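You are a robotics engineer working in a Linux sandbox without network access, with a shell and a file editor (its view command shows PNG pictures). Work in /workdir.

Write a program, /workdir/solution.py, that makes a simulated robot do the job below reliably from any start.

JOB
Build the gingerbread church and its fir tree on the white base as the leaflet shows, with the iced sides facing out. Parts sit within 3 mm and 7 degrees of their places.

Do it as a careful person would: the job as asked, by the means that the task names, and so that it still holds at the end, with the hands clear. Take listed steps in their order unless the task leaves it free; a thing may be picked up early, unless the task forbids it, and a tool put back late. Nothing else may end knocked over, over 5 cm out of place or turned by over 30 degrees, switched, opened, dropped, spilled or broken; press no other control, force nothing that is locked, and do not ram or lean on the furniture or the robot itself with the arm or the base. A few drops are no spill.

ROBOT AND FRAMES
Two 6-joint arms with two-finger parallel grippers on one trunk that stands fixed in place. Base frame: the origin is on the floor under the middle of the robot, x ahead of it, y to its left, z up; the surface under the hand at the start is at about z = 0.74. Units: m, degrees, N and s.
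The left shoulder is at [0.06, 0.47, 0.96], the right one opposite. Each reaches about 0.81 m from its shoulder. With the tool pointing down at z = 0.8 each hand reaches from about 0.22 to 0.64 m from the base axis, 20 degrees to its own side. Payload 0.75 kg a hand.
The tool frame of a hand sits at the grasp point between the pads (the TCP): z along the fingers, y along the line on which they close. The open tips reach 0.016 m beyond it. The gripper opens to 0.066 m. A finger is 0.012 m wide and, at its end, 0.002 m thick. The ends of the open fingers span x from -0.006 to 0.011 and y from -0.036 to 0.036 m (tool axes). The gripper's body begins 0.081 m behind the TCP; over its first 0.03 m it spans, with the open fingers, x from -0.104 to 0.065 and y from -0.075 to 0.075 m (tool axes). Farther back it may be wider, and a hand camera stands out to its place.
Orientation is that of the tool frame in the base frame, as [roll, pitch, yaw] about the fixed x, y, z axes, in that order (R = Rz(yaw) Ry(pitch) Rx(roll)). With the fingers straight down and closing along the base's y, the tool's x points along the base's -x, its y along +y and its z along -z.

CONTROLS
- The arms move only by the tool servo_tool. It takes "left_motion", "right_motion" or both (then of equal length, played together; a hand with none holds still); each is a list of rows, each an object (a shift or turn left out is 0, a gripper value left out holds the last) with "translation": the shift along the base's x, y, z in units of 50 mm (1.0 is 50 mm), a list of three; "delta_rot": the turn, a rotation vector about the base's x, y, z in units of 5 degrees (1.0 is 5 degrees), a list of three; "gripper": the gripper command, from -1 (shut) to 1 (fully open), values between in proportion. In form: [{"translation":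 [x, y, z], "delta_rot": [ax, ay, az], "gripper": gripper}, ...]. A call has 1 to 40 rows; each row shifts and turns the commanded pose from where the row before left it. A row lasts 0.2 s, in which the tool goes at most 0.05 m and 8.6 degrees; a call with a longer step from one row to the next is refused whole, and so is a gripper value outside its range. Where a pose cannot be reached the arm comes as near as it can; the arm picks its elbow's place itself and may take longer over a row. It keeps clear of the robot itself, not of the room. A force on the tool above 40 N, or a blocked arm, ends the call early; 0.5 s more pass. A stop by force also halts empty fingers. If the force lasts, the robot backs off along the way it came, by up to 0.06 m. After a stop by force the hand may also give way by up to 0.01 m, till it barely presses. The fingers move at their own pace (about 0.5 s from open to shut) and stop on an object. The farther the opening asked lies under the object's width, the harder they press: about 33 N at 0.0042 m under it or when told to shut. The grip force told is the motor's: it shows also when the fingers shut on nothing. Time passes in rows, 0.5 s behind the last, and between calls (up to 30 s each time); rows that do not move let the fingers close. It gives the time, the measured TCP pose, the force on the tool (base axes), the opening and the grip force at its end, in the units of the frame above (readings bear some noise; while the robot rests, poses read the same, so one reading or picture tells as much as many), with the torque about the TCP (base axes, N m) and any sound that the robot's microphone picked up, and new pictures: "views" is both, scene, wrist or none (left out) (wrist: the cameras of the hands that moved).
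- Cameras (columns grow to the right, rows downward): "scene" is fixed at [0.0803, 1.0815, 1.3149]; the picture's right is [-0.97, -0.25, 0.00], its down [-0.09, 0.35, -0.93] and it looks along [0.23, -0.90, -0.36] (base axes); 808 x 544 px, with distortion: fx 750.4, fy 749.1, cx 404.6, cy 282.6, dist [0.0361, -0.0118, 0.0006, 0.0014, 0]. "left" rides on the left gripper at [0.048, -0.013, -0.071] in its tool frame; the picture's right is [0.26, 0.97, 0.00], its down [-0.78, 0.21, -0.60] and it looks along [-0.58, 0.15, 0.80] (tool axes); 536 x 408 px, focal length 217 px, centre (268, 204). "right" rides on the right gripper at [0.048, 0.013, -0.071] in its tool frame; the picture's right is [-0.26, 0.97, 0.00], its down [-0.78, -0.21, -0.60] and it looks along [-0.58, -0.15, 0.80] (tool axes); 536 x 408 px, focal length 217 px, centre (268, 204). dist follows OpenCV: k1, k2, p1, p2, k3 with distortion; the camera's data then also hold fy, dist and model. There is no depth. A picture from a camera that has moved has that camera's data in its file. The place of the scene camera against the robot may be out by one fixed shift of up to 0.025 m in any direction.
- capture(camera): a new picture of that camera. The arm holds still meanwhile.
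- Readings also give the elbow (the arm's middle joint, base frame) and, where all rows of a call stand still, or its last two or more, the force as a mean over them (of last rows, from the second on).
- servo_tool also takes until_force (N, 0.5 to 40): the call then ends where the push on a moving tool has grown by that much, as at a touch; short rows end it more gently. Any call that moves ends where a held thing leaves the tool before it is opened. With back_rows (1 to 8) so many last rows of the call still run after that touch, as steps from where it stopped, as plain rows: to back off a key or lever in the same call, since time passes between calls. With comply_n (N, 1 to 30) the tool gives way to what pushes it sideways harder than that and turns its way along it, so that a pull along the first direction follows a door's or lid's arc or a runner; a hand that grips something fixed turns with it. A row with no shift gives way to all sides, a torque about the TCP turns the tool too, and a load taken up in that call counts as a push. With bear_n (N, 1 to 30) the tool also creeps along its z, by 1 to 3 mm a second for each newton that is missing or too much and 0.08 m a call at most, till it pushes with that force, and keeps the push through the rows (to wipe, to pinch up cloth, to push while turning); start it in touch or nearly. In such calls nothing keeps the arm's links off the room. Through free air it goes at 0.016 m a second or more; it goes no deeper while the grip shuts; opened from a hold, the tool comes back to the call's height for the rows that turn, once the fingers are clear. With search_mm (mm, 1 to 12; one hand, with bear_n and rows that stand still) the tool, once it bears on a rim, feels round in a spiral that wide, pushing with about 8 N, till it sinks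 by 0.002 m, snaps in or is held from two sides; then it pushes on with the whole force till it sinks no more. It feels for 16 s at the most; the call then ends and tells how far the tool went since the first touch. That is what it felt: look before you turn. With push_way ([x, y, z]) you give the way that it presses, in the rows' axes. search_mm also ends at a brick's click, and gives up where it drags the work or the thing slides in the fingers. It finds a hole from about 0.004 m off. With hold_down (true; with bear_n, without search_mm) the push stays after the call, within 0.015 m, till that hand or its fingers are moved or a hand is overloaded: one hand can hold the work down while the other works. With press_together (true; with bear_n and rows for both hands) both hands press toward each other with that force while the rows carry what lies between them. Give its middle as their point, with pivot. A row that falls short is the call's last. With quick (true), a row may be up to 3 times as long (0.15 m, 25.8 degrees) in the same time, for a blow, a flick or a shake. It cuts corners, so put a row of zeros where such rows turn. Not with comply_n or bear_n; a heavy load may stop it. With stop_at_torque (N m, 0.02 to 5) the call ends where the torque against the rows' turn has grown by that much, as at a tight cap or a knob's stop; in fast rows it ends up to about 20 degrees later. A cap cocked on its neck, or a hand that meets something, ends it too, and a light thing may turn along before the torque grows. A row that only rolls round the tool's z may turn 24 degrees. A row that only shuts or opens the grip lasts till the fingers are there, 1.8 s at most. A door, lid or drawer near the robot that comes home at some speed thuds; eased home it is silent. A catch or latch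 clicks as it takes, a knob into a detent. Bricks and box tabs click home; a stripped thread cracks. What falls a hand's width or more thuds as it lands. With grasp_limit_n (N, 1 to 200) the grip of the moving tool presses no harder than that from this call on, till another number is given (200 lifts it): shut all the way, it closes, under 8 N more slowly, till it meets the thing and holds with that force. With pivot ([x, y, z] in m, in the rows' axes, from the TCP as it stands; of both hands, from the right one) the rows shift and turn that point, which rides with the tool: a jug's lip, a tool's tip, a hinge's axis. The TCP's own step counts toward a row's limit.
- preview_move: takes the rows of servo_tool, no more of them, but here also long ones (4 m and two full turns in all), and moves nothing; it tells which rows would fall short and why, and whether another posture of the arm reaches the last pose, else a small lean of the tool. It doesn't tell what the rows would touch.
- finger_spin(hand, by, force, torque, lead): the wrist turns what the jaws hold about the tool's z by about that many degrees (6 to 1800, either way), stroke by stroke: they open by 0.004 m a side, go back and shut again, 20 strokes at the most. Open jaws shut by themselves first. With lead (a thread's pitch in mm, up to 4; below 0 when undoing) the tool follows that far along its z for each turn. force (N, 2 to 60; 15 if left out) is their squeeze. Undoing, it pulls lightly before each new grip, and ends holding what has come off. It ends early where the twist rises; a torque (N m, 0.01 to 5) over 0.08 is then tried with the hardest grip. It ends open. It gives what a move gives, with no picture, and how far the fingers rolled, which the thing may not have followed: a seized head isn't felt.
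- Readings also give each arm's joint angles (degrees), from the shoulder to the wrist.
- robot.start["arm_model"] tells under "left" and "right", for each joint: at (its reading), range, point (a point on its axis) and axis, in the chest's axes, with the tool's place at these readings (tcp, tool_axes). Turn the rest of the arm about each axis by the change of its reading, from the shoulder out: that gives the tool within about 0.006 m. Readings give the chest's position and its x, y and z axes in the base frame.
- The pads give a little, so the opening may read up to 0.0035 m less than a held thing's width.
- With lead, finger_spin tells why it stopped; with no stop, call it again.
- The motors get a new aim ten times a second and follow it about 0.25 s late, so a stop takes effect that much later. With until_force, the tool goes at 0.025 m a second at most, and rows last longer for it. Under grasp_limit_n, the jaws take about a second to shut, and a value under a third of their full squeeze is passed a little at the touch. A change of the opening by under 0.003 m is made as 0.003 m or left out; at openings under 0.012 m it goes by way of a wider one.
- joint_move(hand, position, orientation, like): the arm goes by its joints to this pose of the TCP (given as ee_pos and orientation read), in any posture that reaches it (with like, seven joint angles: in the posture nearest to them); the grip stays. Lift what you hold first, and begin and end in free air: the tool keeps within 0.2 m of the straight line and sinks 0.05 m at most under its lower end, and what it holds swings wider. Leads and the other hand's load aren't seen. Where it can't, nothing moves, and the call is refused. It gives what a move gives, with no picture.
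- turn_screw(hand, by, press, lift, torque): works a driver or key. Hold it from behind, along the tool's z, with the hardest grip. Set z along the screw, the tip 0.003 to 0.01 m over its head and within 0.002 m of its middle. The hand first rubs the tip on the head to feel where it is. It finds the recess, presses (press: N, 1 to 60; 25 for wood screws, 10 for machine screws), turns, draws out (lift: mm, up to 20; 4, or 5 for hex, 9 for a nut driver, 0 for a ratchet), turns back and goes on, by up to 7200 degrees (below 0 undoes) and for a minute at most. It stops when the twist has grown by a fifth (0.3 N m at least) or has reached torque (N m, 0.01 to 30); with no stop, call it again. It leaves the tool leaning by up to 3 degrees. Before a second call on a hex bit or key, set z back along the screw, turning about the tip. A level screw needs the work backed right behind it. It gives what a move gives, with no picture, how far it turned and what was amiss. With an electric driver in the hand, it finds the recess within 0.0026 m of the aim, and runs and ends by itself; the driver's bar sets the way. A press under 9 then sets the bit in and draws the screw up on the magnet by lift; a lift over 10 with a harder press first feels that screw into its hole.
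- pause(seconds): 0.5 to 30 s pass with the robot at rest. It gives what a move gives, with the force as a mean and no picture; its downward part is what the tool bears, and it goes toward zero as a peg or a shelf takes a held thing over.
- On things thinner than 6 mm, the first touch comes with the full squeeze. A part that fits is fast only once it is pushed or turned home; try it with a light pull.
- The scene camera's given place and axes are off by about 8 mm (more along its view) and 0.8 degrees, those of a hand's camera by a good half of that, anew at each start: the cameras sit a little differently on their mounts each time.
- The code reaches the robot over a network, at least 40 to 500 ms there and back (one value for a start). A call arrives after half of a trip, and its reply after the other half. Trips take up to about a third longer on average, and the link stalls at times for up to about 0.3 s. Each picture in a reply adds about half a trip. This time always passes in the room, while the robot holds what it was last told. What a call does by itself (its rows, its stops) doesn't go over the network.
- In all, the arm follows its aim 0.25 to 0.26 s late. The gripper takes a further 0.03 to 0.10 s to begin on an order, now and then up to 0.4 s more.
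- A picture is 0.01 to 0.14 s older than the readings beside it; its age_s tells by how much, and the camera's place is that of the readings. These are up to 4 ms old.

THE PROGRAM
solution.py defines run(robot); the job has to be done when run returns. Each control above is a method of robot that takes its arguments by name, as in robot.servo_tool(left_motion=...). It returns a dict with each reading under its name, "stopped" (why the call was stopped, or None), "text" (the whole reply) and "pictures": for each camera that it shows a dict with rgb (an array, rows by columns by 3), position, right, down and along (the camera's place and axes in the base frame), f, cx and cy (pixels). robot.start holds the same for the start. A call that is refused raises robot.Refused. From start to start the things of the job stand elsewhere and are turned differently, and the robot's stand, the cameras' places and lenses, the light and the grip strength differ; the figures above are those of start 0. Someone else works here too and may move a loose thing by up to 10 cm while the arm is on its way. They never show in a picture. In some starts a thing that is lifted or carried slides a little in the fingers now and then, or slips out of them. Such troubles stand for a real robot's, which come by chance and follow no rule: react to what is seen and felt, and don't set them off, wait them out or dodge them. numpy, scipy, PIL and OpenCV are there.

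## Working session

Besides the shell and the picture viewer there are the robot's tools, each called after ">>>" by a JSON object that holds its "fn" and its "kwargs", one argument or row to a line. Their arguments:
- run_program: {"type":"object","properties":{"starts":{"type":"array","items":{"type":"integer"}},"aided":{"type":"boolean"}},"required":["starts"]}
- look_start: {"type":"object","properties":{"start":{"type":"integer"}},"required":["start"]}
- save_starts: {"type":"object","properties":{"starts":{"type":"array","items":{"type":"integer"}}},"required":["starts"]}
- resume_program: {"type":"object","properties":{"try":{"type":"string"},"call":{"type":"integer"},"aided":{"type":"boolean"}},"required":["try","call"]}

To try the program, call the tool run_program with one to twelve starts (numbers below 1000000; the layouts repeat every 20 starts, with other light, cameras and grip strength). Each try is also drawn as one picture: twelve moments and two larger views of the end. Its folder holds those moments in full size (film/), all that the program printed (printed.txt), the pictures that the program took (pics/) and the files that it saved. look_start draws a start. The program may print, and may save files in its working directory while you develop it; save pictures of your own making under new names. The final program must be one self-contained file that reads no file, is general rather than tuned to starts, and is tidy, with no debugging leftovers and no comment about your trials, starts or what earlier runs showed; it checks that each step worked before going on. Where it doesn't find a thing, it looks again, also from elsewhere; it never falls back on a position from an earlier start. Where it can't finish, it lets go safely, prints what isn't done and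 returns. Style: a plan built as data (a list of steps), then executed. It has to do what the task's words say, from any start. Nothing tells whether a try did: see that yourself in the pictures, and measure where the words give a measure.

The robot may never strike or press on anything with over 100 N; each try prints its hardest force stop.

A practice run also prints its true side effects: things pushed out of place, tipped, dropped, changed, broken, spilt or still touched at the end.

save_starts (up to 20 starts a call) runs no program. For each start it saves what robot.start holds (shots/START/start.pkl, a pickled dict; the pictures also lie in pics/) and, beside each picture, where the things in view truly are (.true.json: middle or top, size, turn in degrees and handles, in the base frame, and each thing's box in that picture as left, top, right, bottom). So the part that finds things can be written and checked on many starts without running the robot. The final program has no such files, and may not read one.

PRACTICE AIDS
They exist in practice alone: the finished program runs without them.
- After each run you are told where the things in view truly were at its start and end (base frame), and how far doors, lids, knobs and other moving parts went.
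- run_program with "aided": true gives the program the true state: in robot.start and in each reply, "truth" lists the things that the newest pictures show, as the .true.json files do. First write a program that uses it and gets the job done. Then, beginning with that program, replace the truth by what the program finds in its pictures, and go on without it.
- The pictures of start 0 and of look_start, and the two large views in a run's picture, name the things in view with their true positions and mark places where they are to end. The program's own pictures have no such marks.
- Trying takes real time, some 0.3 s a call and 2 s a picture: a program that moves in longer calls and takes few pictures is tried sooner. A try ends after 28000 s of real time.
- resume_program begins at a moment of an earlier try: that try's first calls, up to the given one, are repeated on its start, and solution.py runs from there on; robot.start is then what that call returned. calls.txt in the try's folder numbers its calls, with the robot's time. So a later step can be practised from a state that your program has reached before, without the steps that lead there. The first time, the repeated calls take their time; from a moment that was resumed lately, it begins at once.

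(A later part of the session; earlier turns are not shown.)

```bash
cd /workdir && cat src/l_main.py src/k_skills.py
```

```text
from k_skills import *  # DEV

# ---------------------------------------------------------------- the plan, in the leaflet's order

PITCH = 35.6 * DEG  # of the roofs
ONE_WAY, BOTH_WAYS = (0,), (0, 180)
INTO_SLOT = [[at(0, 0, 42), at(0, 0, 20)]]
BETWEEN_GABLES = [[at(0, 0, 82, yaw), at(0, 0, 26, yaw), at(0, 0, 20)] for yaw in (-25, 25)]
AGAINST_TOWER = [[at(0, -22, 45), pose((0, -4, 20), rx(1.2 * DEG))]]

PLAN = [
    Step(GABLE, BASE, at(NAVE - 61, 0, FLOOR, -90), ONE_WAY, INTO_SLOT, TAB),
    Step(GABLE, BASE, at(NAVE + 61, 0, FLOOR, 90), ONE_WAY, INTO_SLOT, TAB),
    Step(LONG_WALL, BASE, at(NAVE, 41, FLOOR, 180), ONE_WAY, BETWEEN_GABLES, TAB),
    Step(LONG_WALL, BASE, at(NAVE, -41, FLOOR, 0), ONE_WAY, BETWEEN_GABLES, TAB),
    Step(NARROW_WALL, BASE, at(TOWER + 23, 0, FLOOR, 90), ONE_WAY, [[at(0, 15, 42), at(0, 0, 20)]], TAB),
    Step(NARROW_WALL, BASE, at(TOWER - 23, 0, FLOOR, -90), ONE_WAY, INTO_SLOT, TAB),
    Step(WIDE_WALL, BASE, at(TOWER, 26, FLOOR, 180), ONE_WAY, AGAINST_TOWER, TAB),
    Step(WIDE_WALL, BASE, at(TOWER, -26, FLOOR, 0), ONE_WAY, AGAINST_TOWER, TAB),
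    *[Step(ROOF, BASE, at(NAVE, 0, 0, yaw) @ pose((0, -28, 90), rx(PITCH)), BOTH_WAYS,
           [[at(0, 0, 35), at(0, 2, 13), at(0, 1.2, 1.5)]], 0) for yaw in (180, 0)],
    Step(STICK, BASE, at(NAVE, 0, 116.2), BOTH_WAYS, [[at(8, 0, 35), at(2, 0, 16), at(0, 0, 6)]], 0),
    Step(LID, BASE, at(TOWER, 0, 126), BOTH_WAYS, [[at(0, 0, 35), at(0, 0, 15)]], 7),
    Step(TREE_FOOT, BASE, at(*TREE, FLOOR, 90), BOTH_WAYS, INTO_SLOT, TAB),
    Step(SPIRE_FOOT, LID, at(0, 0, 7.5, 90), BOTH_WAYS, [[at(0, 0, 35), at(0, 0, 16)]], 7.5),
    Step(TREE_TOP, TREE_FOOT, at(0, 0, TAB, 90), BOTH_WAYS, [[at(0, 0, 70), at(0, 0, 48)]], 20),
    Step(SPIRE_TOP, SPIRE_FOOT, at(0, 0, 7.5, 90), BOTH_WAYS, [[at(0, 0, 75), at(0, 0, 55)]], 23),
]
ATTEMPTS = 6  # at any one step


def unfinished(world):
    return [step for step in PLAN if not any(thing.placed is step for thing in world.things)]


def build(arms):
    """Works through the plan; after a mishap it gets clear, finds what was lost and tries the step again."""
    world, mishaps = arms[0].world, []
    take_stock(arms, [step.shape for step in PLAN])
    while unfinished(world) or mishaps:
        HOOK[2](arms, mishaps)  # DEV
        try:
            if mishaps:
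                get_clear(arms)
                find_again(arms, getattr(mishaps[-1], "thing", None), (unfinished(world) or PLAN)[0])
            if world.missing:
                raise Trouble(f"the {world.missing[0].name} is nowhere to be seen")
            for step in unfinished(world)[:1]:
                carry_out(step, arms)
            if not unfinished(world):
                look_over(arms)
            mishaps, arms[0].failed, arms[1].failed = [], [], []
        except Trouble as trouble:
            note("TROUBLE", trouble)  # DEV
            mishaps.append(trouble)
            if len(mishaps) == ATTEMPTS:
                raise


def run(robot):
    world = World()
    arms = [Arm(robot, world, hand) for hand in SIDE]
    arms[1].other, arms[0].other = arms
    try:
        build(arms)
    except (Trouble, robot.Refused) as trouble:
        print(f"Stopped: {trouble}. Not in place:", ", ".join(step.shape.name for step in unfinished(world)))
        with suppress(Trouble):
            get_clear(arms)
    for arm in sorted(arms, key=lambda arm: arm.held is not None):
        with suppress(Trouble):
            if arm.held:
                put_away(arm)
            park(arm)
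from j_find import *  # DEV

# ---------------------------------------------------------------- taking, passing on and placing

# shape: what is placed; anchor: the shape that it goes on; place: its pose on that; turns: yaws that do equally well;
# ways: rows of poses (against the place) that it may come in by; rim: the height at which it would sit if it missed its socket
Step = namedtuple("Step", "shape anchor place turns ways rim")


def check_seen(thing):
    if thing.area > 150 and thing.alike < (0.45 if thing.match > 0.15 else 0.8):
        raise Lost(thing, "is not where it was")


def squeezed(part, arm):
    """The part as it looks in the grip: a little thinner between the fingers."""
    axis, middle = inv(part.local)[:3, 1], part.shape.middle
    thinner = np.eye(3) - (0.02 + 0.0006 * arm.squeeze) * np.outer(axis, axis)
    return Mesh(moved(part.shape.mesh.faces, pose(middle, thinner) @ pose(-middle)))


def shut(arm, part, grip):
    """Closes on the part no harder than it takes, and ties the part to the hand."""
    bite = grip.bite
    for _ in range(5):
        arm.move(opening=grip.width - bite, rest=3)
        note("shut", bite, arm.opening, arm.squeeze)  # DEV
        if arm.squeeze > min(1 + 0.8 * grip.bite ** 2, 7.5):
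            break
        bite *= 1.15
        arm.move(opening=slackened(grip), rest=2)
    else:
        raise Lost(part, "was not between the fingers")
    hold = inv(part.pose) @ arm.pose @ pose(PAD)
    part.attach(arm)
    part.unsettle(spread((0.3, 1.0, 0.3), (2.0, 0.7, 1.5)), hold)
    square = 0.8 if grip.flat else 50
    arm.world.pin(part, arm, pose(PAD), inv(grip.tool), spread((50, 0.3, 50), (square, 50, square)))
    arm.held, part.mesh = part, squeezed(part, arm)


def grasp(arm, part, grip):
    arm.grip = grip
    travel(arm, backed(part.pose @ grip.tool), grip.opening, look=part)
    check_seen(part)
    arm.move(arm.straight(backed(part.pose @ grip.tool, 30), backed(part.pose @ grip.tool, 1)), look=part, pace=0.4)
    check_seen(part)
    note("grasp", gap(arm.pose, part.pose @ grip.tool))  # DEV
    arm.settle(part.pose @ grip.tool, 1.5)
    shut(arm, part, grip)


def pick(arm, part, grip):
    make_room(arm, arm.joints_for(shifted(part.pose @ grip.tool, [0 * UP, LIFT * UP])))
    grasp(arm, part, grip)
    arm.move(arm.straight(shifted(arm.pose, UP * LIFT)), pace=0.2, look=True)


def let_go(arm, parent=None):
    """Opens the hand and draws it back; the part stays with the parent, or with the other hand."""
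    part, arm.held = arm.held, None
    if parent:
        part.attach(parent)
        part.mesh = part.shape.mesh
        part.unsettle(spread(1.5, 2.5), pose(part.shape.boxes[0, 0]))
    if norm(arm.wanted - arm.q) > 0.1 * DEG:
        arm.move([arm.q], touching=True)
    arm.move(opening=slackened(arm.grip), rest=2)
    arm.move(arm.straight(backed(arm.pose)), pace=0.4, look=parent and part)


def lead(arm, places, **how):
    """Moves the held part straight through these poses."""
    arm.move(arm.straight(*[place @ inv(arm.held.local) for place in places]), **how)


def hover(arm, target):
    """Brings the held part to rest at a pose."""
    for _ in range(4):
        lead(arm, [target], pace=0.08)
        off = gap(arm.held.pose, target)
        note("hover", off[:3], arm.force)  # DEV
        if norm(off[:2]) < 1.6 and abs(off[2]) < 2:
            return


def feel_in(arm, home, rim, eyes):
    """Lowers the held part in short presses; where it lands on the rim, lifts it and aims anew."""
    part, chance = arm.held, np.random.default_rng(0)
    firm = 6.5 + 0.9 * arm.grip.bite  # newtons felt plus millimetres of lag that mean it goes no deeper

    def height():
        return part.pose[2, 3] - home()[2, 3]

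    top = rim
    for misses in range(24):
        aside = chance.uniform(-1, 1, 2) * min(0.1 * misses, 1.5)
        hover(arm, shifted(home(), (*aside, top + 3)))
        aim = top - 3.5
        while True:
            lead(arm, [shifted(home(), (*aside, aim))], pace=0.06, touching=True)
            note("peck", misses, aside, untwist(inv(home()) @ part.pose), aim, arm.force, arm.squeeze)  # DEV
            if arm.force[2] + height() - aim > firm or height() - aim > 7 or height() < 0.5:
                break
            aim = min(aim - 1.5, max(height() - (3.5 if height() > rim - 5 else 7), -2.5))
        arm.world.jostle()
        if height() < max(rim - 4, 3.5) or misses % 3 == 1:
            if misses % 6 == 4:
                part.unsettle(play_of(part).near / 2, play_of(part).pivot)
                arm.look()
            eyes[-1].look(part)
            note("seen", untwist(inv(home()) @ part.pose))  # DEV
            if height() < 2 + 0.3 * min(misses, 0.8 * rim):
                return
        top = height()
    raise Trouble(f"the {part.name} does not go into its place")


def set_down(arm, place):
    """Puts the held part back on its stand or down on the mat."""
    part = arm.held
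    on_stand = part.stand and norm(gap(place, part.stand.pose)[:2]) < 5
    support, rim = (part.stand, part.stand.shape.size[2]) if on_stand else (arm.world.things[0], 4)
    local = inv(support.pose) @ place
    travel(arm, shifted(place, UP * LIFT) @ inv(part.local), look=True)
    lead(arm, [shifted(support.pose @ local, UP * (rim + 4))], pace=0.3)
    feel_in(arm, lambda: support.pose @ local, rim, [arm])
    let_go(arm, support)


def pass_on(move):
    """Leaves the part to the taker, from hand to hand or by putting it down."""
    if move.in_air:
        travel(move.arm, move.meeting @ inv(move.part.local), look=True)
        grasp(move.taker, move.part, move.second)
        let_go(move.arm)
        park(move.arm)
    else:
        set_down(move.arm, move.meeting)
        pick(move.taker, move.part, move.second)


def misplacement(part, home):
    """How far the middle of a part is from where it belongs, in millimetres and degrees."""
    off = inv(home) @ part.pose
    middle = part.shape.middle
    turn = rotvec(off[:3, :3]) * ([0, 1, 1] if part.shape is STICK else 1)
    return norm(apply(off, middle) - middle), norm(turn) / DEG


def line_up(arm, target):
    """Holds a part that has no socket still where it is to be let go."""
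    for attempt in range(4):
        off = max(misplacement(arm.held, target()))
        note("line", untwist(inv(target()) @ arm.held.pose))  # DEV
        if off < 0.8 + 0.2 * attempt:
            return
        arm.settle(target() @ inv(arm.held.local), 0.8)
        arm.look()


def watch(arm, part, stops):
    """Has the free arm look from the side at a part that the other will lead through these poses."""
    outline = box_balls(part.shape, stops[-2])[:, :3]
    lower = outline[outline[:, 2] < outline[:, 2].min() + 50]
    sides = [stops[-1][:3, :3] @ (0.55 * x, y, 0) + 0.65 * UP for x, y in product((-1, 1), repeat=2)]
    tool = viewpoint(arm, lower[::len(lower) // 14 + 1], sides, 150,
                     [*(stops @ inv(part.local)), backed(stops[-1] @ inv(part.local))])
    if tool is None:
        park(arm)
        return []
    if norm(gap(tool, arm.pose)) > 1:
        travel(arm, tool, WIDEST)
    return [arm]


def place(arm, step, anchor, yaw, way):
    part, turn = arm.held, at(0, 0, 0, yaw)

    def home():
        return anchor.pose @ step.place @ turn

    first, *way = [inv(turn) @ stop @ turn for stop in way]
    travel(arm, home() @ first @ inv(part.local), look=part)
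    eyes = [arm] + watch(arm.other, part, home() @ [first, *way, np.eye(4)])
    lead(arm, home() @ [first, way[0]], pace=0.35)
    eyes[-1].look(part)
    check_seen(anchor)
    if way[1:]:
        lead(arm, home() @ way[1:], pace=0.3, look=part)
    note("above", untwist(inv(home()) @ part.pose))  # DEV
    if step.rim:
        feel_in(arm, lambda: home() @ pose(rotation=way[-1][:3, :3]), step.rim, eyes)
    else:
        line_up(arm, lambda: home() @ way[-1])
    let_go(arm, anchor)
    if max(misplacement(part, home())) > 1.5:
        eyes[-1].look(part)
    note("PLACED", part.name, untwist(inv(home()) @ part.pose), misplacement(part, home()))  # DEV
    check_seen(part)
    if not sign_off(part, step, anchor, len(arm.failed)):
        raise Trouble("the {} sits {:.0f} mm and {:.0f} degrees off".format(part.name, *misplacement(part, home())))


def sign_off(part, step, anchor, failures):
    """Counts the step as done if the part sits in its place."""
    for local in step.place @ [at(0, 0, 0, yaw) for yaw in step.turns]:
        shift, angle = misplacement(part, anchor.pose @ local)
        if shift < (3.5 if step.rim else 2.0) + 0.2 * failures and angle < 6:
            part.attach(anchor)
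            if step.rim:
                part.world.pin(part, anchor, step.place, local, spread((0.5, 0.5, 0.2), (0.7, 0.3, 1)))
            part.placed = step
    return part.placed


def ways_of(step, anchor):
    return np.array([anchor.pose @ step.place @ np.array(way + [np.eye(4)] * bool(step.rim)) @ at(0, 0, 0, yaw)
                     for yaw, way in product(step.turns, step.ways)])


def carry_out(step, arms):
    """Fetches a part for the step and places it."""
    things = arms[0].world.things
    anchor = next(thing for thing in things if thing.shape is step.anchor)
    parts = [thing for thing in things if thing.shape is step.shape and not thing.placed]
    parts = [part for part in parts if part.parent is anchor or part.haunts] or parts
    if not any(arm.held for arm in arms) and sign_off(parts[0], step, anchor, 0):
        return
    for _ in range(4):
        move = best_transfer(arms, parts, ways_of(step, anchor))
        note("transfer", move)  # DEV
        if not move.arm.held:
            pick(move.arm, move.part, move.grip)
        if move.meeting is None:
            return place(move.arm, step, anchor, *list(product(step.turns, step.ways))[move.way])
        pass_on(move)
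    raise Trouble(f"no grip suits the {step.shape.name}")


def look_over(arms):
    """Makes sure from both sides that all that was placed is still there."""
    world = arms[0].world
    base = next(thing for thing in world.things if thing.shape is BASE)
    for arm in arms:
        park(arm.other)
        if glance(arm, base.pose[:2, 3], (-0.6, 0.7 * SIDE[arm.hand], 1), 330):
            note("over", *[(t.name, int(t.area), float(t.alike), t.match) for t in world.things if t.placed])  # DEV
            for thing in world.things:
                if thing.placed:
                    check_seen(thing)


# ---------------------------------------------------------------- after a mishap


def withdraw(arm):
    """Gets a hand that is close to something clear: straight up with a part, straight back without."""
    if Obstacles(arm).gaps(arm.q[None], loaded_balls(arm))[0] < 8:
        arm.move(arm.straight(shifted(arm.pose, UP * LIFT) if arm.held else backed(arm.pose)), pace=0.3, look=True)


def get_clear(arms):
    """Settles which hand holds the part, if any, and gets both clear of the work."""
    for arm in arms:
        arm.failed += [arm.grip] if arm.grip else []
        if arm.held and arm.squeeze < EMPTY:
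            arm.held = None
            arm.move(opening=slackened(arm.grip), rest=2)
    for arm in arms:
        if arm.held and arm.held.parent is not arm:
            if arm.other.held:
                let_go(arm)
            else:
                arm.held.attach(arm)
    for arm in sorted(arms, key=lambda arm: arm.held is not None):
        with suppress(Trouble):
            withdraw(arm)


def find_again(arms, lost, step):
    """Looks for what has gone missing: first around where it was, then everywhere."""
    world, spots = arms[0].world, []
    if lost in world.things and not any(arm.held is lost for arm in arms):
        homes = [t.pose @ step.place for t in world.things if t.shape is step.anchor and lost.shape is step.shape]
        homes += resting_places(lost) if lost.stand else []
        lost.haunts = [lost.pose] + [home for home in homes if norm(gap(home, lost.pose)[:2]) < 60]
        spots = [lost.pose[:2, 3] + (0, aside) for aside in (-45, 45)]
        lost.mesh, lost.placed = lost.shape.mesh, lost.shape is BASE
        world.things.remove(lost)
        world.missing.append(lost)
    for where in (spots, world.spots):
        search([arm for arm in arms if not arm.held], where)


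def put_away(arm):
    """Sets down a part that cannot be placed: on its stand if that is in reach, or else on the mat."""
    part = arm.held
    for places in (resting_places(part), *[free_places(part, lie) for lie in (*lies(part.shape), np.eye(4))]):
        costs = taking_costs(arm, part, places, [present_grip(arm)])[:, 0]
        if costs.min() < np.inf:
            return set_down(arm, places[costs.argmin()])
```

```bash
cd /workdir && cat solution.py; cat dev/harness.py; cat dev/s.sh; cat dev/ed.py; cat src/a_geom.py src/c_render.py src/d_match.py
```

```text
import sys; sys.path.insert(0,'/workdir/dev')
from harness import go
def run(robot): go(robot)
from common import *
from l_main import *
import l_main,a_geom,e_shapes,h_arm,traceback,copyreg,glob
SHAPES=[s for s in vars(e_shapes).values() if isinstance(s,Shape)]; SHAPES+=[s.stand for s in SHAPES if s.stand]
def shape_no(k): return SHAPES[k]
copyreg.pickle(Shape,lambda s:(shape_no,(SHAPES.index(s),)))
def fmt(x):
    if isinstance(x,Transfer):
        g=lambda g:g and '%s t%.0f'%(np.round(apply(g.tool,PAD)),np.arccos(-g.tool[2,2])/DEG)
        return '%.1f %s %s %s'%(x.cost,x.part.name,x.arm.hand,g(x.grip))+('' if x.meeting is None else ' -> %s %s at %s'%(x.taker.hand,g(x.second),np.round(x.meeting[:3,3])))
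    if isinstance(x,np.ndarray): return e6(x) if x.shape==(6,) else str(np.round(x,1))
    if isinstance(x,tuple): return ' '.join(map(fmt,x))
    return '%.2f'%x if isinstance(x,float) else str(x)
class Counted:
    def __init__(s,robot): s.r,s.n,s.start,s.last,s.Refused=robot,0,robot.start,robot.start,getattr(robot,'Refused',KeyError)
    def __getattr__(s,k):
        f=getattr(s.r,k)
        def g(**kw): s.n+=1; s.last=f(**kw); return s.last
        return g
class Log:
    def __init__(s,robot):
        s.robot,s.k,s.out,s.t0=robot,0,open('out.txt','w',buffering=1),time.time(); HOOK[0]=s.p; HOOK[1]=s.m; s.mv=open('moves.pkl','wb',buffering=0); os.makedirs('L',exist_ok=True)
        study=Arm.study
        def logged(a,*x): study(a,*x); s.shot(a,*x)
        Arm.study=logged
    def p(s,*a): print(s.robot.n,*map(fmt,a),file=s.out)
    def m(s,a,n,pace,touching): pickle.dump((s.robot.n,a.hand,n,pace,touching,a.wanted,a.q,a.aim,a.lead,0,a.force,a.reply['time']),s.mv)
    def shot(s,a,near=None):
        w=a.world; near=near or a.held or min([t for t in w.things if t.shape in GRIPS] or w.things,key=lambda t:norm(apply(t.pose,t.shape.boxes[-1,0])-apply(a.pose,(0,0,30))))
        pickle.dump(dict(hand=a.hand,view=a.view,cam=a.camera.pose,things=[(t.shape,t.pose) for t in w.things],q=a.q,opening=a.opening,truth=a.reply.get('truth'),focus=w.things.index(near) if near in w.things else 0,n=s.robot.n),open('L/%03d.pkl'%s.k,'wb'))
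        s.p('#%d'%s.k,a.hand[0],'t%.0f/%.0f'%(a.reply['time'],time.time()-s.t0),near.name,near.edges,near.match,int(near.area),float(near.alike),'|',*w.said); s.k+=1
    def save(s,arms,i):
        for a in arms: a.robot=None
        pickle.dump((arms,i,s.robot.n),open('state%02d.pkl'%i,'wb'))
        for a in arms: a.robot=s.robot
def go(robot,resume=None,last=16):
    robot=Counted(robot); log=Log(robot)
    def step(arms,mishaps):
        w=arms[0].world; i=[s is (unfinished(w) or PLAN[-1:])[0] for s in PLAN].index(True)
        if not mishaps: log.save(arms,i); log.p('STEP',i,PLAN[i].shape.name)
        if i>=last or (last==0 and w.missing): raise SystemExit
    HOOK[2]=step
    try:
        if resume:
            arms,first,robot.n=pickle.load(open(resume,'rb')); it=iter(arms)
            for a in arms: a.robot=robot
            l_main.World=lambda:arms[0].world; l_main.Arm=lambda *a:next(it); l_main.take_stock=lambda *a:0
        l_main.run(robot)
    except SystemExit: pass
    except Exception: traceback.print_exc(file=log.out)
for d in /workdir/runs/$1_*; do echo $d; grep -E "PLACED|TROUBLE|STOP|Error|transfer.*->|EVENT" $d/out.txt | cut -c1-170; tail -2 $d/out.txt; done
def sub(f,*pairs):
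    f='/workdir/'+f; s=open(f).read()
    for a,b in zip(pairs[::2],pairs[1::2]):
        assert s.count(a)==1,(f,a,s.count(a)); s=s.replace(a,b)
    open(f,'w').write(s)
def cut(f,a,b,new):
    f='/workdir/'+f; s=open(f).read(); assert s.count(a)==1,(f,a,s.count(a)); i=s.index(a); j=len(s) if b is None else s.index(b,i+1)
    open(f,'w').write(s[:i]+new+s[j:])
from collections import namedtuple
from contextlib import suppress
from copy import copy
from functools import partial
from itertools import islice, product

import cv2
import numpy as np
from scipy.spatial import Delaunay, KDTree
from scipy.spatial.distance import cdist
from scipy.spatial.transform import Rotation

cv2.setNumThreads(1)

# ---------------------------------------------------------------- geometry
# Lengths are in millimetres and angles in radians; a pose is a 4 x 4 matrix.

DEG = np.pi / 180
HOOK = [lambda *a: None] * 3  # DEV
note = lambda *a: HOOK[0](*a)  # DEV
UP = np.array([0.0, 0.0, 1.0])


def about(axis, angle):
    """Rotation matrices about a coordinate axis, for one angle or many."""
    i, j = (axis + 1) % 3, (axis + 2) % 3
    out = np.zeros(np.shape(angle) + (3, 3))
    out[..., axis, axis] = 1
    out[..., i, i] = out[..., j, j] = np.cos(angle)
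    out[..., j, i], out[..., i, j] = np.sin(angle), -np.sin(angle)
    return out


rx, ry, rz = (partial(about, axis) for axis in range(3))


def rot(vector):
    return cv2.Rodrigues(vector)[0] if vector.ndim == 1 else Rotation.from_rotvec(vector).as_matrix()


def rotvec(matrix):
    return Rotation.from_matrix(matrix).as_rotvec()


def pose(position=(0, 0, 0), rotation=np.eye(3)):
    out = np.zeros(np.broadcast_shapes(np.shape(position)[:-1], np.shape(rotation)[:-2]) + (4, 4))
    out[..., :3, :3], out[..., :3, 3], out[..., 3, 3] = rotation, position, 1
    return out


def at(x, y, z=0.0, yaw=0.0):
    """An upright pose; the yaw is in degrees."""
    return pose((x, y, z), rz(yaw * DEG))


def inv(frame):
    return pose(-frame[:3, :3].T @ frame[:3, 3], frame[:3, :3].T)


def apply(frame, points):
    turned = np.asarray(points, float) @ np.swapaxes(frame[..., :3, :3], -1, -2)
    return turned + (frame[:3, 3] if frame.ndim == 2 else frame[..., None, :3, 3])


def shifted(frame, by):
    return pose(frame[..., :3, 3] + by, frame[..., :3, :3])


def twist(step):
    """The pose made of a shift and a rotation vector."""
    return pose(step[..., :3], rot(step[..., 3:]))


def untwist(frame):
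    return np.r_[frame[:3, 3], rotvec(frame[:3, :3])]


def gap(a, b):
    """Shift and turn that lead from pose b to pose a, in the outer axes."""
    return np.r_[a[:3, 3] - b[:3, 3], rotvec(a[:3, :3] @ b[:3, :3].T)]


def yaw_of(frame):
    return np.arctan2(frame[1, 0], frame[0, 0])


def norm(vector):
    return float(np.linalg.norm(vector))


def orthonormal(columns):
    u, _, v = np.linalg.svd(np.array(columns, float).T)
    return u @ v


def spread(shift, turn):
    """Six standard deviations, from millimetres and degrees."""
    return np.r_[np.broadcast_to(shift, 3), np.broadcast_to(turn, 3) * DEG].astype(float)
from a_geom import *  # DEV

# ---------------------------------------------------------------- drawing the model


class Face:
    """A flat patch of one colour; loops that run the other way round are holes. Rounded ones are not shaded."""

    def __init__(self, loops, colour, rounded=False):
        self.loops = [np.array(loop, float) for loop in loops]
        first = self.loops[0]
        normal = np.cross(first, np.roll(first, -1, 0)).sum(0)
        self.normal, self.colour, self.rounded = normal / norm(normal), colour, rounded


class Mesh:
    """Faces packed into arrays."""

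    def __init__(self, faces):
        self.faces = faces
        self.tails = np.vstack([loop for f in faces for loop in f.loops])
        self.heads = np.vstack([np.roll(loop, -1, 0) for f in faces for loop in f.loops])
        self.cuts = np.cumsum([0] + [sum(map(len, f.loops)) for f in faces])
        self.normals = np.array([f.normal for f in faces])
        self.colours = np.array([f.colour for f in faces], float)
        self.rounded = np.array([f.rounded for f in faces])


class Lens:
    def __init__(self, f, cx, cy, width, height):
        self.f, self.centre, self.width, self.height = f, np.array([cx, cy]), width, height

    def scaled(self, k):
        cx, cy = (self.centre + 0.5) * k - 0.5
        return Lens(self.f * k, cx, cy, int(self.width * k), int(self.height * k))

    def project(self, points):
        return points[..., :2] / np.maximum(points[..., 2:], 1e-3) * self.f + self.centre

    def rays(self, pixels):
        flat = (np.asarray(pixels, float) - self.centre) / self.f
        return np.concatenate([flat, np.ones_like(flat[..., :1])], -1)


NEAR = 4.0


def clip_near(loop):
    out = []
    for a, b in zip(loop, np.roll(loop, -1, 0)):
        if a[2] >= NEAR:
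            out.append(a)
        if (a[2] >= NEAR) != (b[2] >= NEAR):
            out.append(a + (b - a) * (NEAR - a[2]) / (b[2] - a[2]))
    return np.array(out).reshape(-1, 3)


def covered(tails, heads, left, top, width, height):
    """The pixel centres of a window that lie inside the given outline."""
    rows = np.arange(top, top + height)
    edge, row = np.nonzero((tails[:, 1:] <= rows) != (heads[:, 1:] <= rows))
    a, run = tails[edge], heads[edge] - tails[edge]
    x = a[:, 0] + (rows[row] - a[:, 1]) * run[:, 0] / run[:, 1]
    winding = np.zeros((height, width + 1), np.int8)
    column = np.clip(np.ceil(x) - left, 0, width).astype(int)
    np.add.at(winding, (row, column), np.sign(run[:, 1]).astype(np.int8))
    return np.cumsum(winding, 1, dtype=np.int8)[:, :width] != 0


def render(lens, camera, bodies):
    """Draws (mesh, pose) pairs: face numbers, 1 / depth, each face's colour and its body."""
    face_at = np.zeros((lens.height, lens.width), np.int16)
    nearness = np.zeros(face_at.shape, np.float32)
    colours, owners = [np.zeros(3)], [-1]
    limit = np.array([lens.width, lens.height])
    us = ((np.arange(lens.width) - lens.centre[0]) / lens.f).astype(np.float32)
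    vs = ((np.arange(lens.height) - lens.centre[1]) / lens.f).astype(np.float32)[:, None]
    for number, (mesh, place) in enumerate(bodies):
        local = inv(camera) @ place
        tails, normals = apply(local, mesh.tails), mesh.normals @ local[:3, :3].T
        starts = mesh.cuts[:-1]
        offsets = (normals * tails[starts]).sum(1)
        closest = np.minimum.reduceat(tails[:, 2], starts)
        farthest = np.maximum.reduceat(tails[:, 2], starts)
        flat_tails, flat_heads = lens.project(tails), lens.project(apply(local, mesh.heads))
        shade = np.where(mesh.rounded, 0.8, 0.55 + 0.45 * np.clip(mesh.normals @ place[2, :3], -0.4, 1))
        for i in np.nonzero((offsets < -1e-3) & (farthest > NEAR))[0]:
            if closest[i] < NEAR:
                loops = [lens.project(clip_near(apply(local, loop))) for loop in mesh.faces[i].loops]
                a, b = np.vstack(loops), np.vstack([np.roll(loop, -1, 0) for loop in loops])
            else:
                a, b = flat_tails[starts[i]:mesh.cuts[i + 1]], flat_heads[starts[i]:mesh.cuts[i + 1]]
            left, top = np.clip(np.ceil(a.min(0)), 0, limit).astype(int)
            right, bottom = np.clip(np.ceil(a.max(0)), 0, limit).astype(int)
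            if right <= left or bottom <= top:
                continue
            plane = (normals[i] / offsets[i]).astype(np.float32)
            near = (plane[0] * us[left:right] + plane[2]) + plane[1] * vs[top:bottom]
            window = nearness[top:bottom, left:right]
            shown = covered(a, b, left, top, right - left, bottom - top) & (near > window)
            np.copyto(window, near, where=shown)
            np.copyto(face_at[top:bottom, left:right], len(colours), where=shown)
            colours.append(mesh.colours[i] * shade[i])
            owners.append(number)
    return face_at, nearness, np.array(colours, np.float32), np.array(owners)


class Drawing:
    """The model as a camera would show it, with each pixel's nearest body and depth."""

    def __init__(self, lens, camera, bodies, fineness=2):
        face_at, nearness, colours, owners = render(lens.scaled(fineness), camera, bodies)
        packed = np.c_[np.clip(colours, 0, 255), 255 * (owners <= 0)].astype(np.uint8)
        packed[owners <= 0, :3] = self.ground = bodies[0][0].colours[0].astype(np.float32)
        large = packed.view(np.uint32)[:, 0][face_at].view(np.uint8).reshape(*face_at.shape, 4)
        small = cv2.resize(large, (lens.width, lens.height), interpolation=cv2.INTER_AREA).astype(np.float32)
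        self.rgb, self.bare = small[..., :3], small[..., 3:] / 255
        middle = (slice(fineness // 2, None, fineness),) * 2
        self.nearness = nearness[middle]
        self.owner = owners[face_at[middle]]

    def over(self, backdrop):
        """The drawing with this backdrop in place of the first body, the ground."""
        return self.rgb + self.bare * (backdrop - self.ground)
from c_render import *  # DEV

# ---------------------------------------------------------------- fitting the model to a picture

CONTRASTS = np.array([[0.3, 0.55, 0.15], [1.3, -1.1, -0.2], [-0.3, -0.5, 0.8]], np.float32)
STEP = 0.5  # pixels between the samples of a profile across an edge
HALF = 6  # samples on either side of the edge
ALIKE = 0.42  # hues that differ by less count as the same
GLARE = 0.6  # pixels by which a bright patch spreads over a black one


def hue(rgb):
    """Colour without brightness."""
    log = np.log(np.maximum(rgb, 0) + 12.0)
    return np.stack([log[..., 0] - log[..., 1], log[..., 2] - log[..., 1]], -1)


def edge_points(rgb, usable, most):
    """Pixels on the edges of a drawing, with the direction across each."""
    contrast = rgb @ CONTRASTS.T
    gx, gy = (cv2.Scharr(contrast, -1, *d, scale=1 / 32) for d in ((1, 0), (0, 1)))
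    xx, yy, xy = (np.einsum("ijk,ijk->ij", a, b) for a, b in ((gx, gx), (gy, gy), (gx, gy)))
    power = xx + yy
    v, u = np.nonzero((power > 50) & usable)
    xx, yy, xy = (cv2.GaussianBlur(m, (5, 5), 1.0)[v, u] for m in (xx, yy, xy))
    angle = 0.5 * np.arctan2(2 * xy, xx - yy)
    across = np.c_[np.cos(angle), np.sin(angle)]
    du, dv = np.rint(across).astype(int).T
    keep = (power[v, u] >= power[v + dv, u + du]) & (power[v, u] > power[v - dv, u - du])
    keep = np.nonzero(keep & (np.hypot(xx - yy, 2 * xy) > 0.6 * (xx + yy)))[0]
    keep = np.random.default_rng(0).permutation(keep)[:most]
    return np.c_[u, v][keep], across[keep]


def profiles(image, pixels, across, half):
    at = pixels[:, None] + (np.arange(-half, half + 1) * STEP)[:, None] * across[:, None]
    return cv2.remap(image, at.astype(np.float32), None, cv2.INTER_CUBIC, borderMode=cv2.BORDER_REPLICATE)


def slide(drawn, seen, reach):
    """Where along each seen profile the drawn one fits best (pixels), and how well (up to 1)."""
    window = np.exp(-0.5 * ((np.arange(2 * HALF) - HALF + 0.5) / 3.6) ** 2).astype(np.float32)
    want, have = (np.diff(p @ CONTRASTS.T, axis=1) for p in (drawn, seen))
    weighted = want * window[:, None]
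    own = (weighted * want).sum((1, 2))[:, None]
    count = 2 * reach + 1
    power = (have * have).sum(2)
    cross = np.stack([np.einsum("ijk,ijk->i", weighted, have[:, k:k + 2 * HALF]) for k in range(count)], 1)
    other = np.stack([power[:, k:k + 2 * HALF] @ window for k in range(count)], 1)
    likeness = cross / np.sqrt(own * (other + 0.04 * own) + 1e-6)
    want_hue, have_hue = hue(drawn), hue(seen)
    dough = np.minimum(want_hue[:, 2, :1], want_hue[:, -3, :1]) > 0.35  # on both sides: either may be the lighter
    likeness = np.where(dough, np.maximum(likeness, -0.9 * likeness), likeness)
    wrong = sum(np.linalg.norm(have_hue[:, k:k + count] - want_hue[:, k, None], axis=2) for k in (2, 2 * HALF - 2))
    score = likeness - 0.6 * np.maximum(wrong - 0.3, 0)
    best = np.argmax(score - 0.12 * np.linspace(-1, 1, count) ** 2, 1)
    rows, inner = np.arange(len(best)), np.clip(best, 1, count - 2)
    before, here, after = (likeness[rows, inner + k] for k in (-1, 0, 1))
    fine = np.clip(0.5 * (after - before) / np.maximum(2 * here - before - after, 1e-3), -1, 1)
    return (inner + fine - reach) * STEP, np.where(best == inner, score[rows, best], 0)


def backdrop(rgb, free, ground):
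    """What lies behind the things, continued from the free pixels around them."""
    blend = np.dstack([rgb * free[..., None], free]).astype(np.float32)
    blend = cv2.blur(blend, (13, 13)) + 0.02 * cv2.blur(blend, (41, 41)) + np.float32(1e-4 * np.r_[ground, 1])
    return blend[..., :3] / blend[..., 3:]


def balanced(rgb, drawn, where):
    """The picture with the brightness and the colour cast of the drawing."""
    seen, drawn = rgb[where][::5], drawn[where][::5]
    ratio = ((seen + 2) / (drawn + 2))[np.linalg.norm(hue(seen) - hue(drawn), axis=1) < ALIKE]
    ratio = np.vstack([ratio[(ratio[:, 1] > 0.4) & (ratio[:, 1] < 2.2)], np.ones((9, 3), np.float32)])
    return rgb / (np.median(ratio / ratio[:, 1:2], 0) * np.median(ratio[:, 1]))


def shrunk(mask, by):
    return cv2.erode(mask.astype(np.uint8), np.ones((2 * by + 1,) * 2, np.uint8), borderValue=0) > 0


class Matches:
    """Edge points of the model (in their body's frame) and the line in the picture where each lies.

    The first body is the ground: it is replaced by what the picture shows.
    """

    def __init__(self, rgb, hidden, lens, camera, bodies, reach, scale=1.0, fineness=3, most=6000):
        small = lens.scaled(scale)
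        size = (small.width, small.height)
        rgb = cv2.resize(rgb.astype(np.float32), size, interpolation=cv2.INTER_AREA)
        hidden = cv2.resize(hidden.astype(np.float32), size, interpolation=cv2.INTER_AREA) > 0
        if scale < 1:
            rgb = cv2.GaussianBlur(rgb, (5, 5), 0.55)
        drawing = Drawing(small, camera, bodies, fineness)
        free = shrunk(drawing.owner <= 0, int(reach) + 1)
        rgb = balanced(rgb, drawing.rgb, ~hidden & (drawing.owner > 0))
        drawn = cv2.GaussianBlur(drawing.over(backdrop(rgb, free & ~hidden, drawing.ground)), (5, 5), 0.65)
        pixels, across = edge_points(drawn, shrunk(~hidden, 2) & ~shrunk(drawing.owner <= 0, 1), most)
        if len(pixels) == 0:
            pixels, across = np.full((1, 2), 3), np.array([[1.0, 0.0]])
        steps = int(reach / STEP)
        wanted = profiles(drawn, pixels, across, HALF)
        offset, self.score = slide(wanted, profiles(rgb, pixels, across, HALF + steps), steps)
        before, after = wanted[:, HALF - 3].sum(1), wanted[:, HALF + 3].sum(1)
        offset += GLARE * scale * (after - before) / (after + before + 1)
        beside = np.rint(pixels[:, None] + np.array([0, -1, 1, -1.8, 1.8])[:, None] * across[:, None]).astype(int)
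        near = drawing.nearness[beside[..., 1], beside[..., 0]]
        u, v = beside[np.arange(len(beside)), np.argmax(near * [1, 0.997, 0.997, 0.985, 0.985], 1)].T
        self.body = np.maximum(drawing.owner[v, u], 0)
        world = apply(camera, small.rays(pixels) / np.maximum(drawing.nearness[v, u], 1e-4)[:, None])
        back = np.array([inv(place) for _, place in bodies])[self.body]
        self.points = np.einsum("nij,nj->ni", back[:, :3, :3], world) + back[:, :3, 3]
        self.seen = (pixels + offset[:, None] * across + 0.5) / scale - 0.5
        self.across, self.sides = across, wanted[:, [HALF - 3, HALF + 3]]
        self.lens, self.picture = small, np.dstack([rgb, ~hidden]).astype(np.float32)
        self.miss = offset / scale  # DEV
        shown = (drawing.owner > 0) & ~hidden
        alike = np.linalg.norm(hue(drawn[shown]) - hue(rgb[shown]), axis=1) < ALIKE
        self.area, self.alike = (np.bincount(drawing.owner[shown], w, len(bodies)) / scale ** 2 for w in (None, alike))

    def likeness(self, some, places):
        """For each pose of their body against the camera, how well some of the edges are found there (up to 1)."""
        pixels = self.lens.project(apply(places, self.points[some])).astype(np.float32)
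        aside = np.float32(3 * STEP * self.across[some])
        seen = [cv2.remap(self.picture, pixels + k * aside, None, cv2.INTER_LINEAR) for k in (-1, 1)]
        drawn = self.sides[some].swapaxes(0, 1)
        want, have = ((after - before)[..., :3] @ CONTRASTS.T for before, after in (drawn, seen))
        own, other = (want * want).sum(-1), (have * have).sum(-1)
        parallel = np.maximum((want * have).sum(-1), 0) ** 2 / (own * (other + 0.2 * own) + 1)
        alike = sum(np.linalg.norm(hue(a) - hue(b), axis=-1) < ALIKE for a, b in zip(seen, drawn)) / 2
        return np.where(np.minimum(*seen)[..., 3] > 0.9, parallel * alike, 0.2).mean(1)
```

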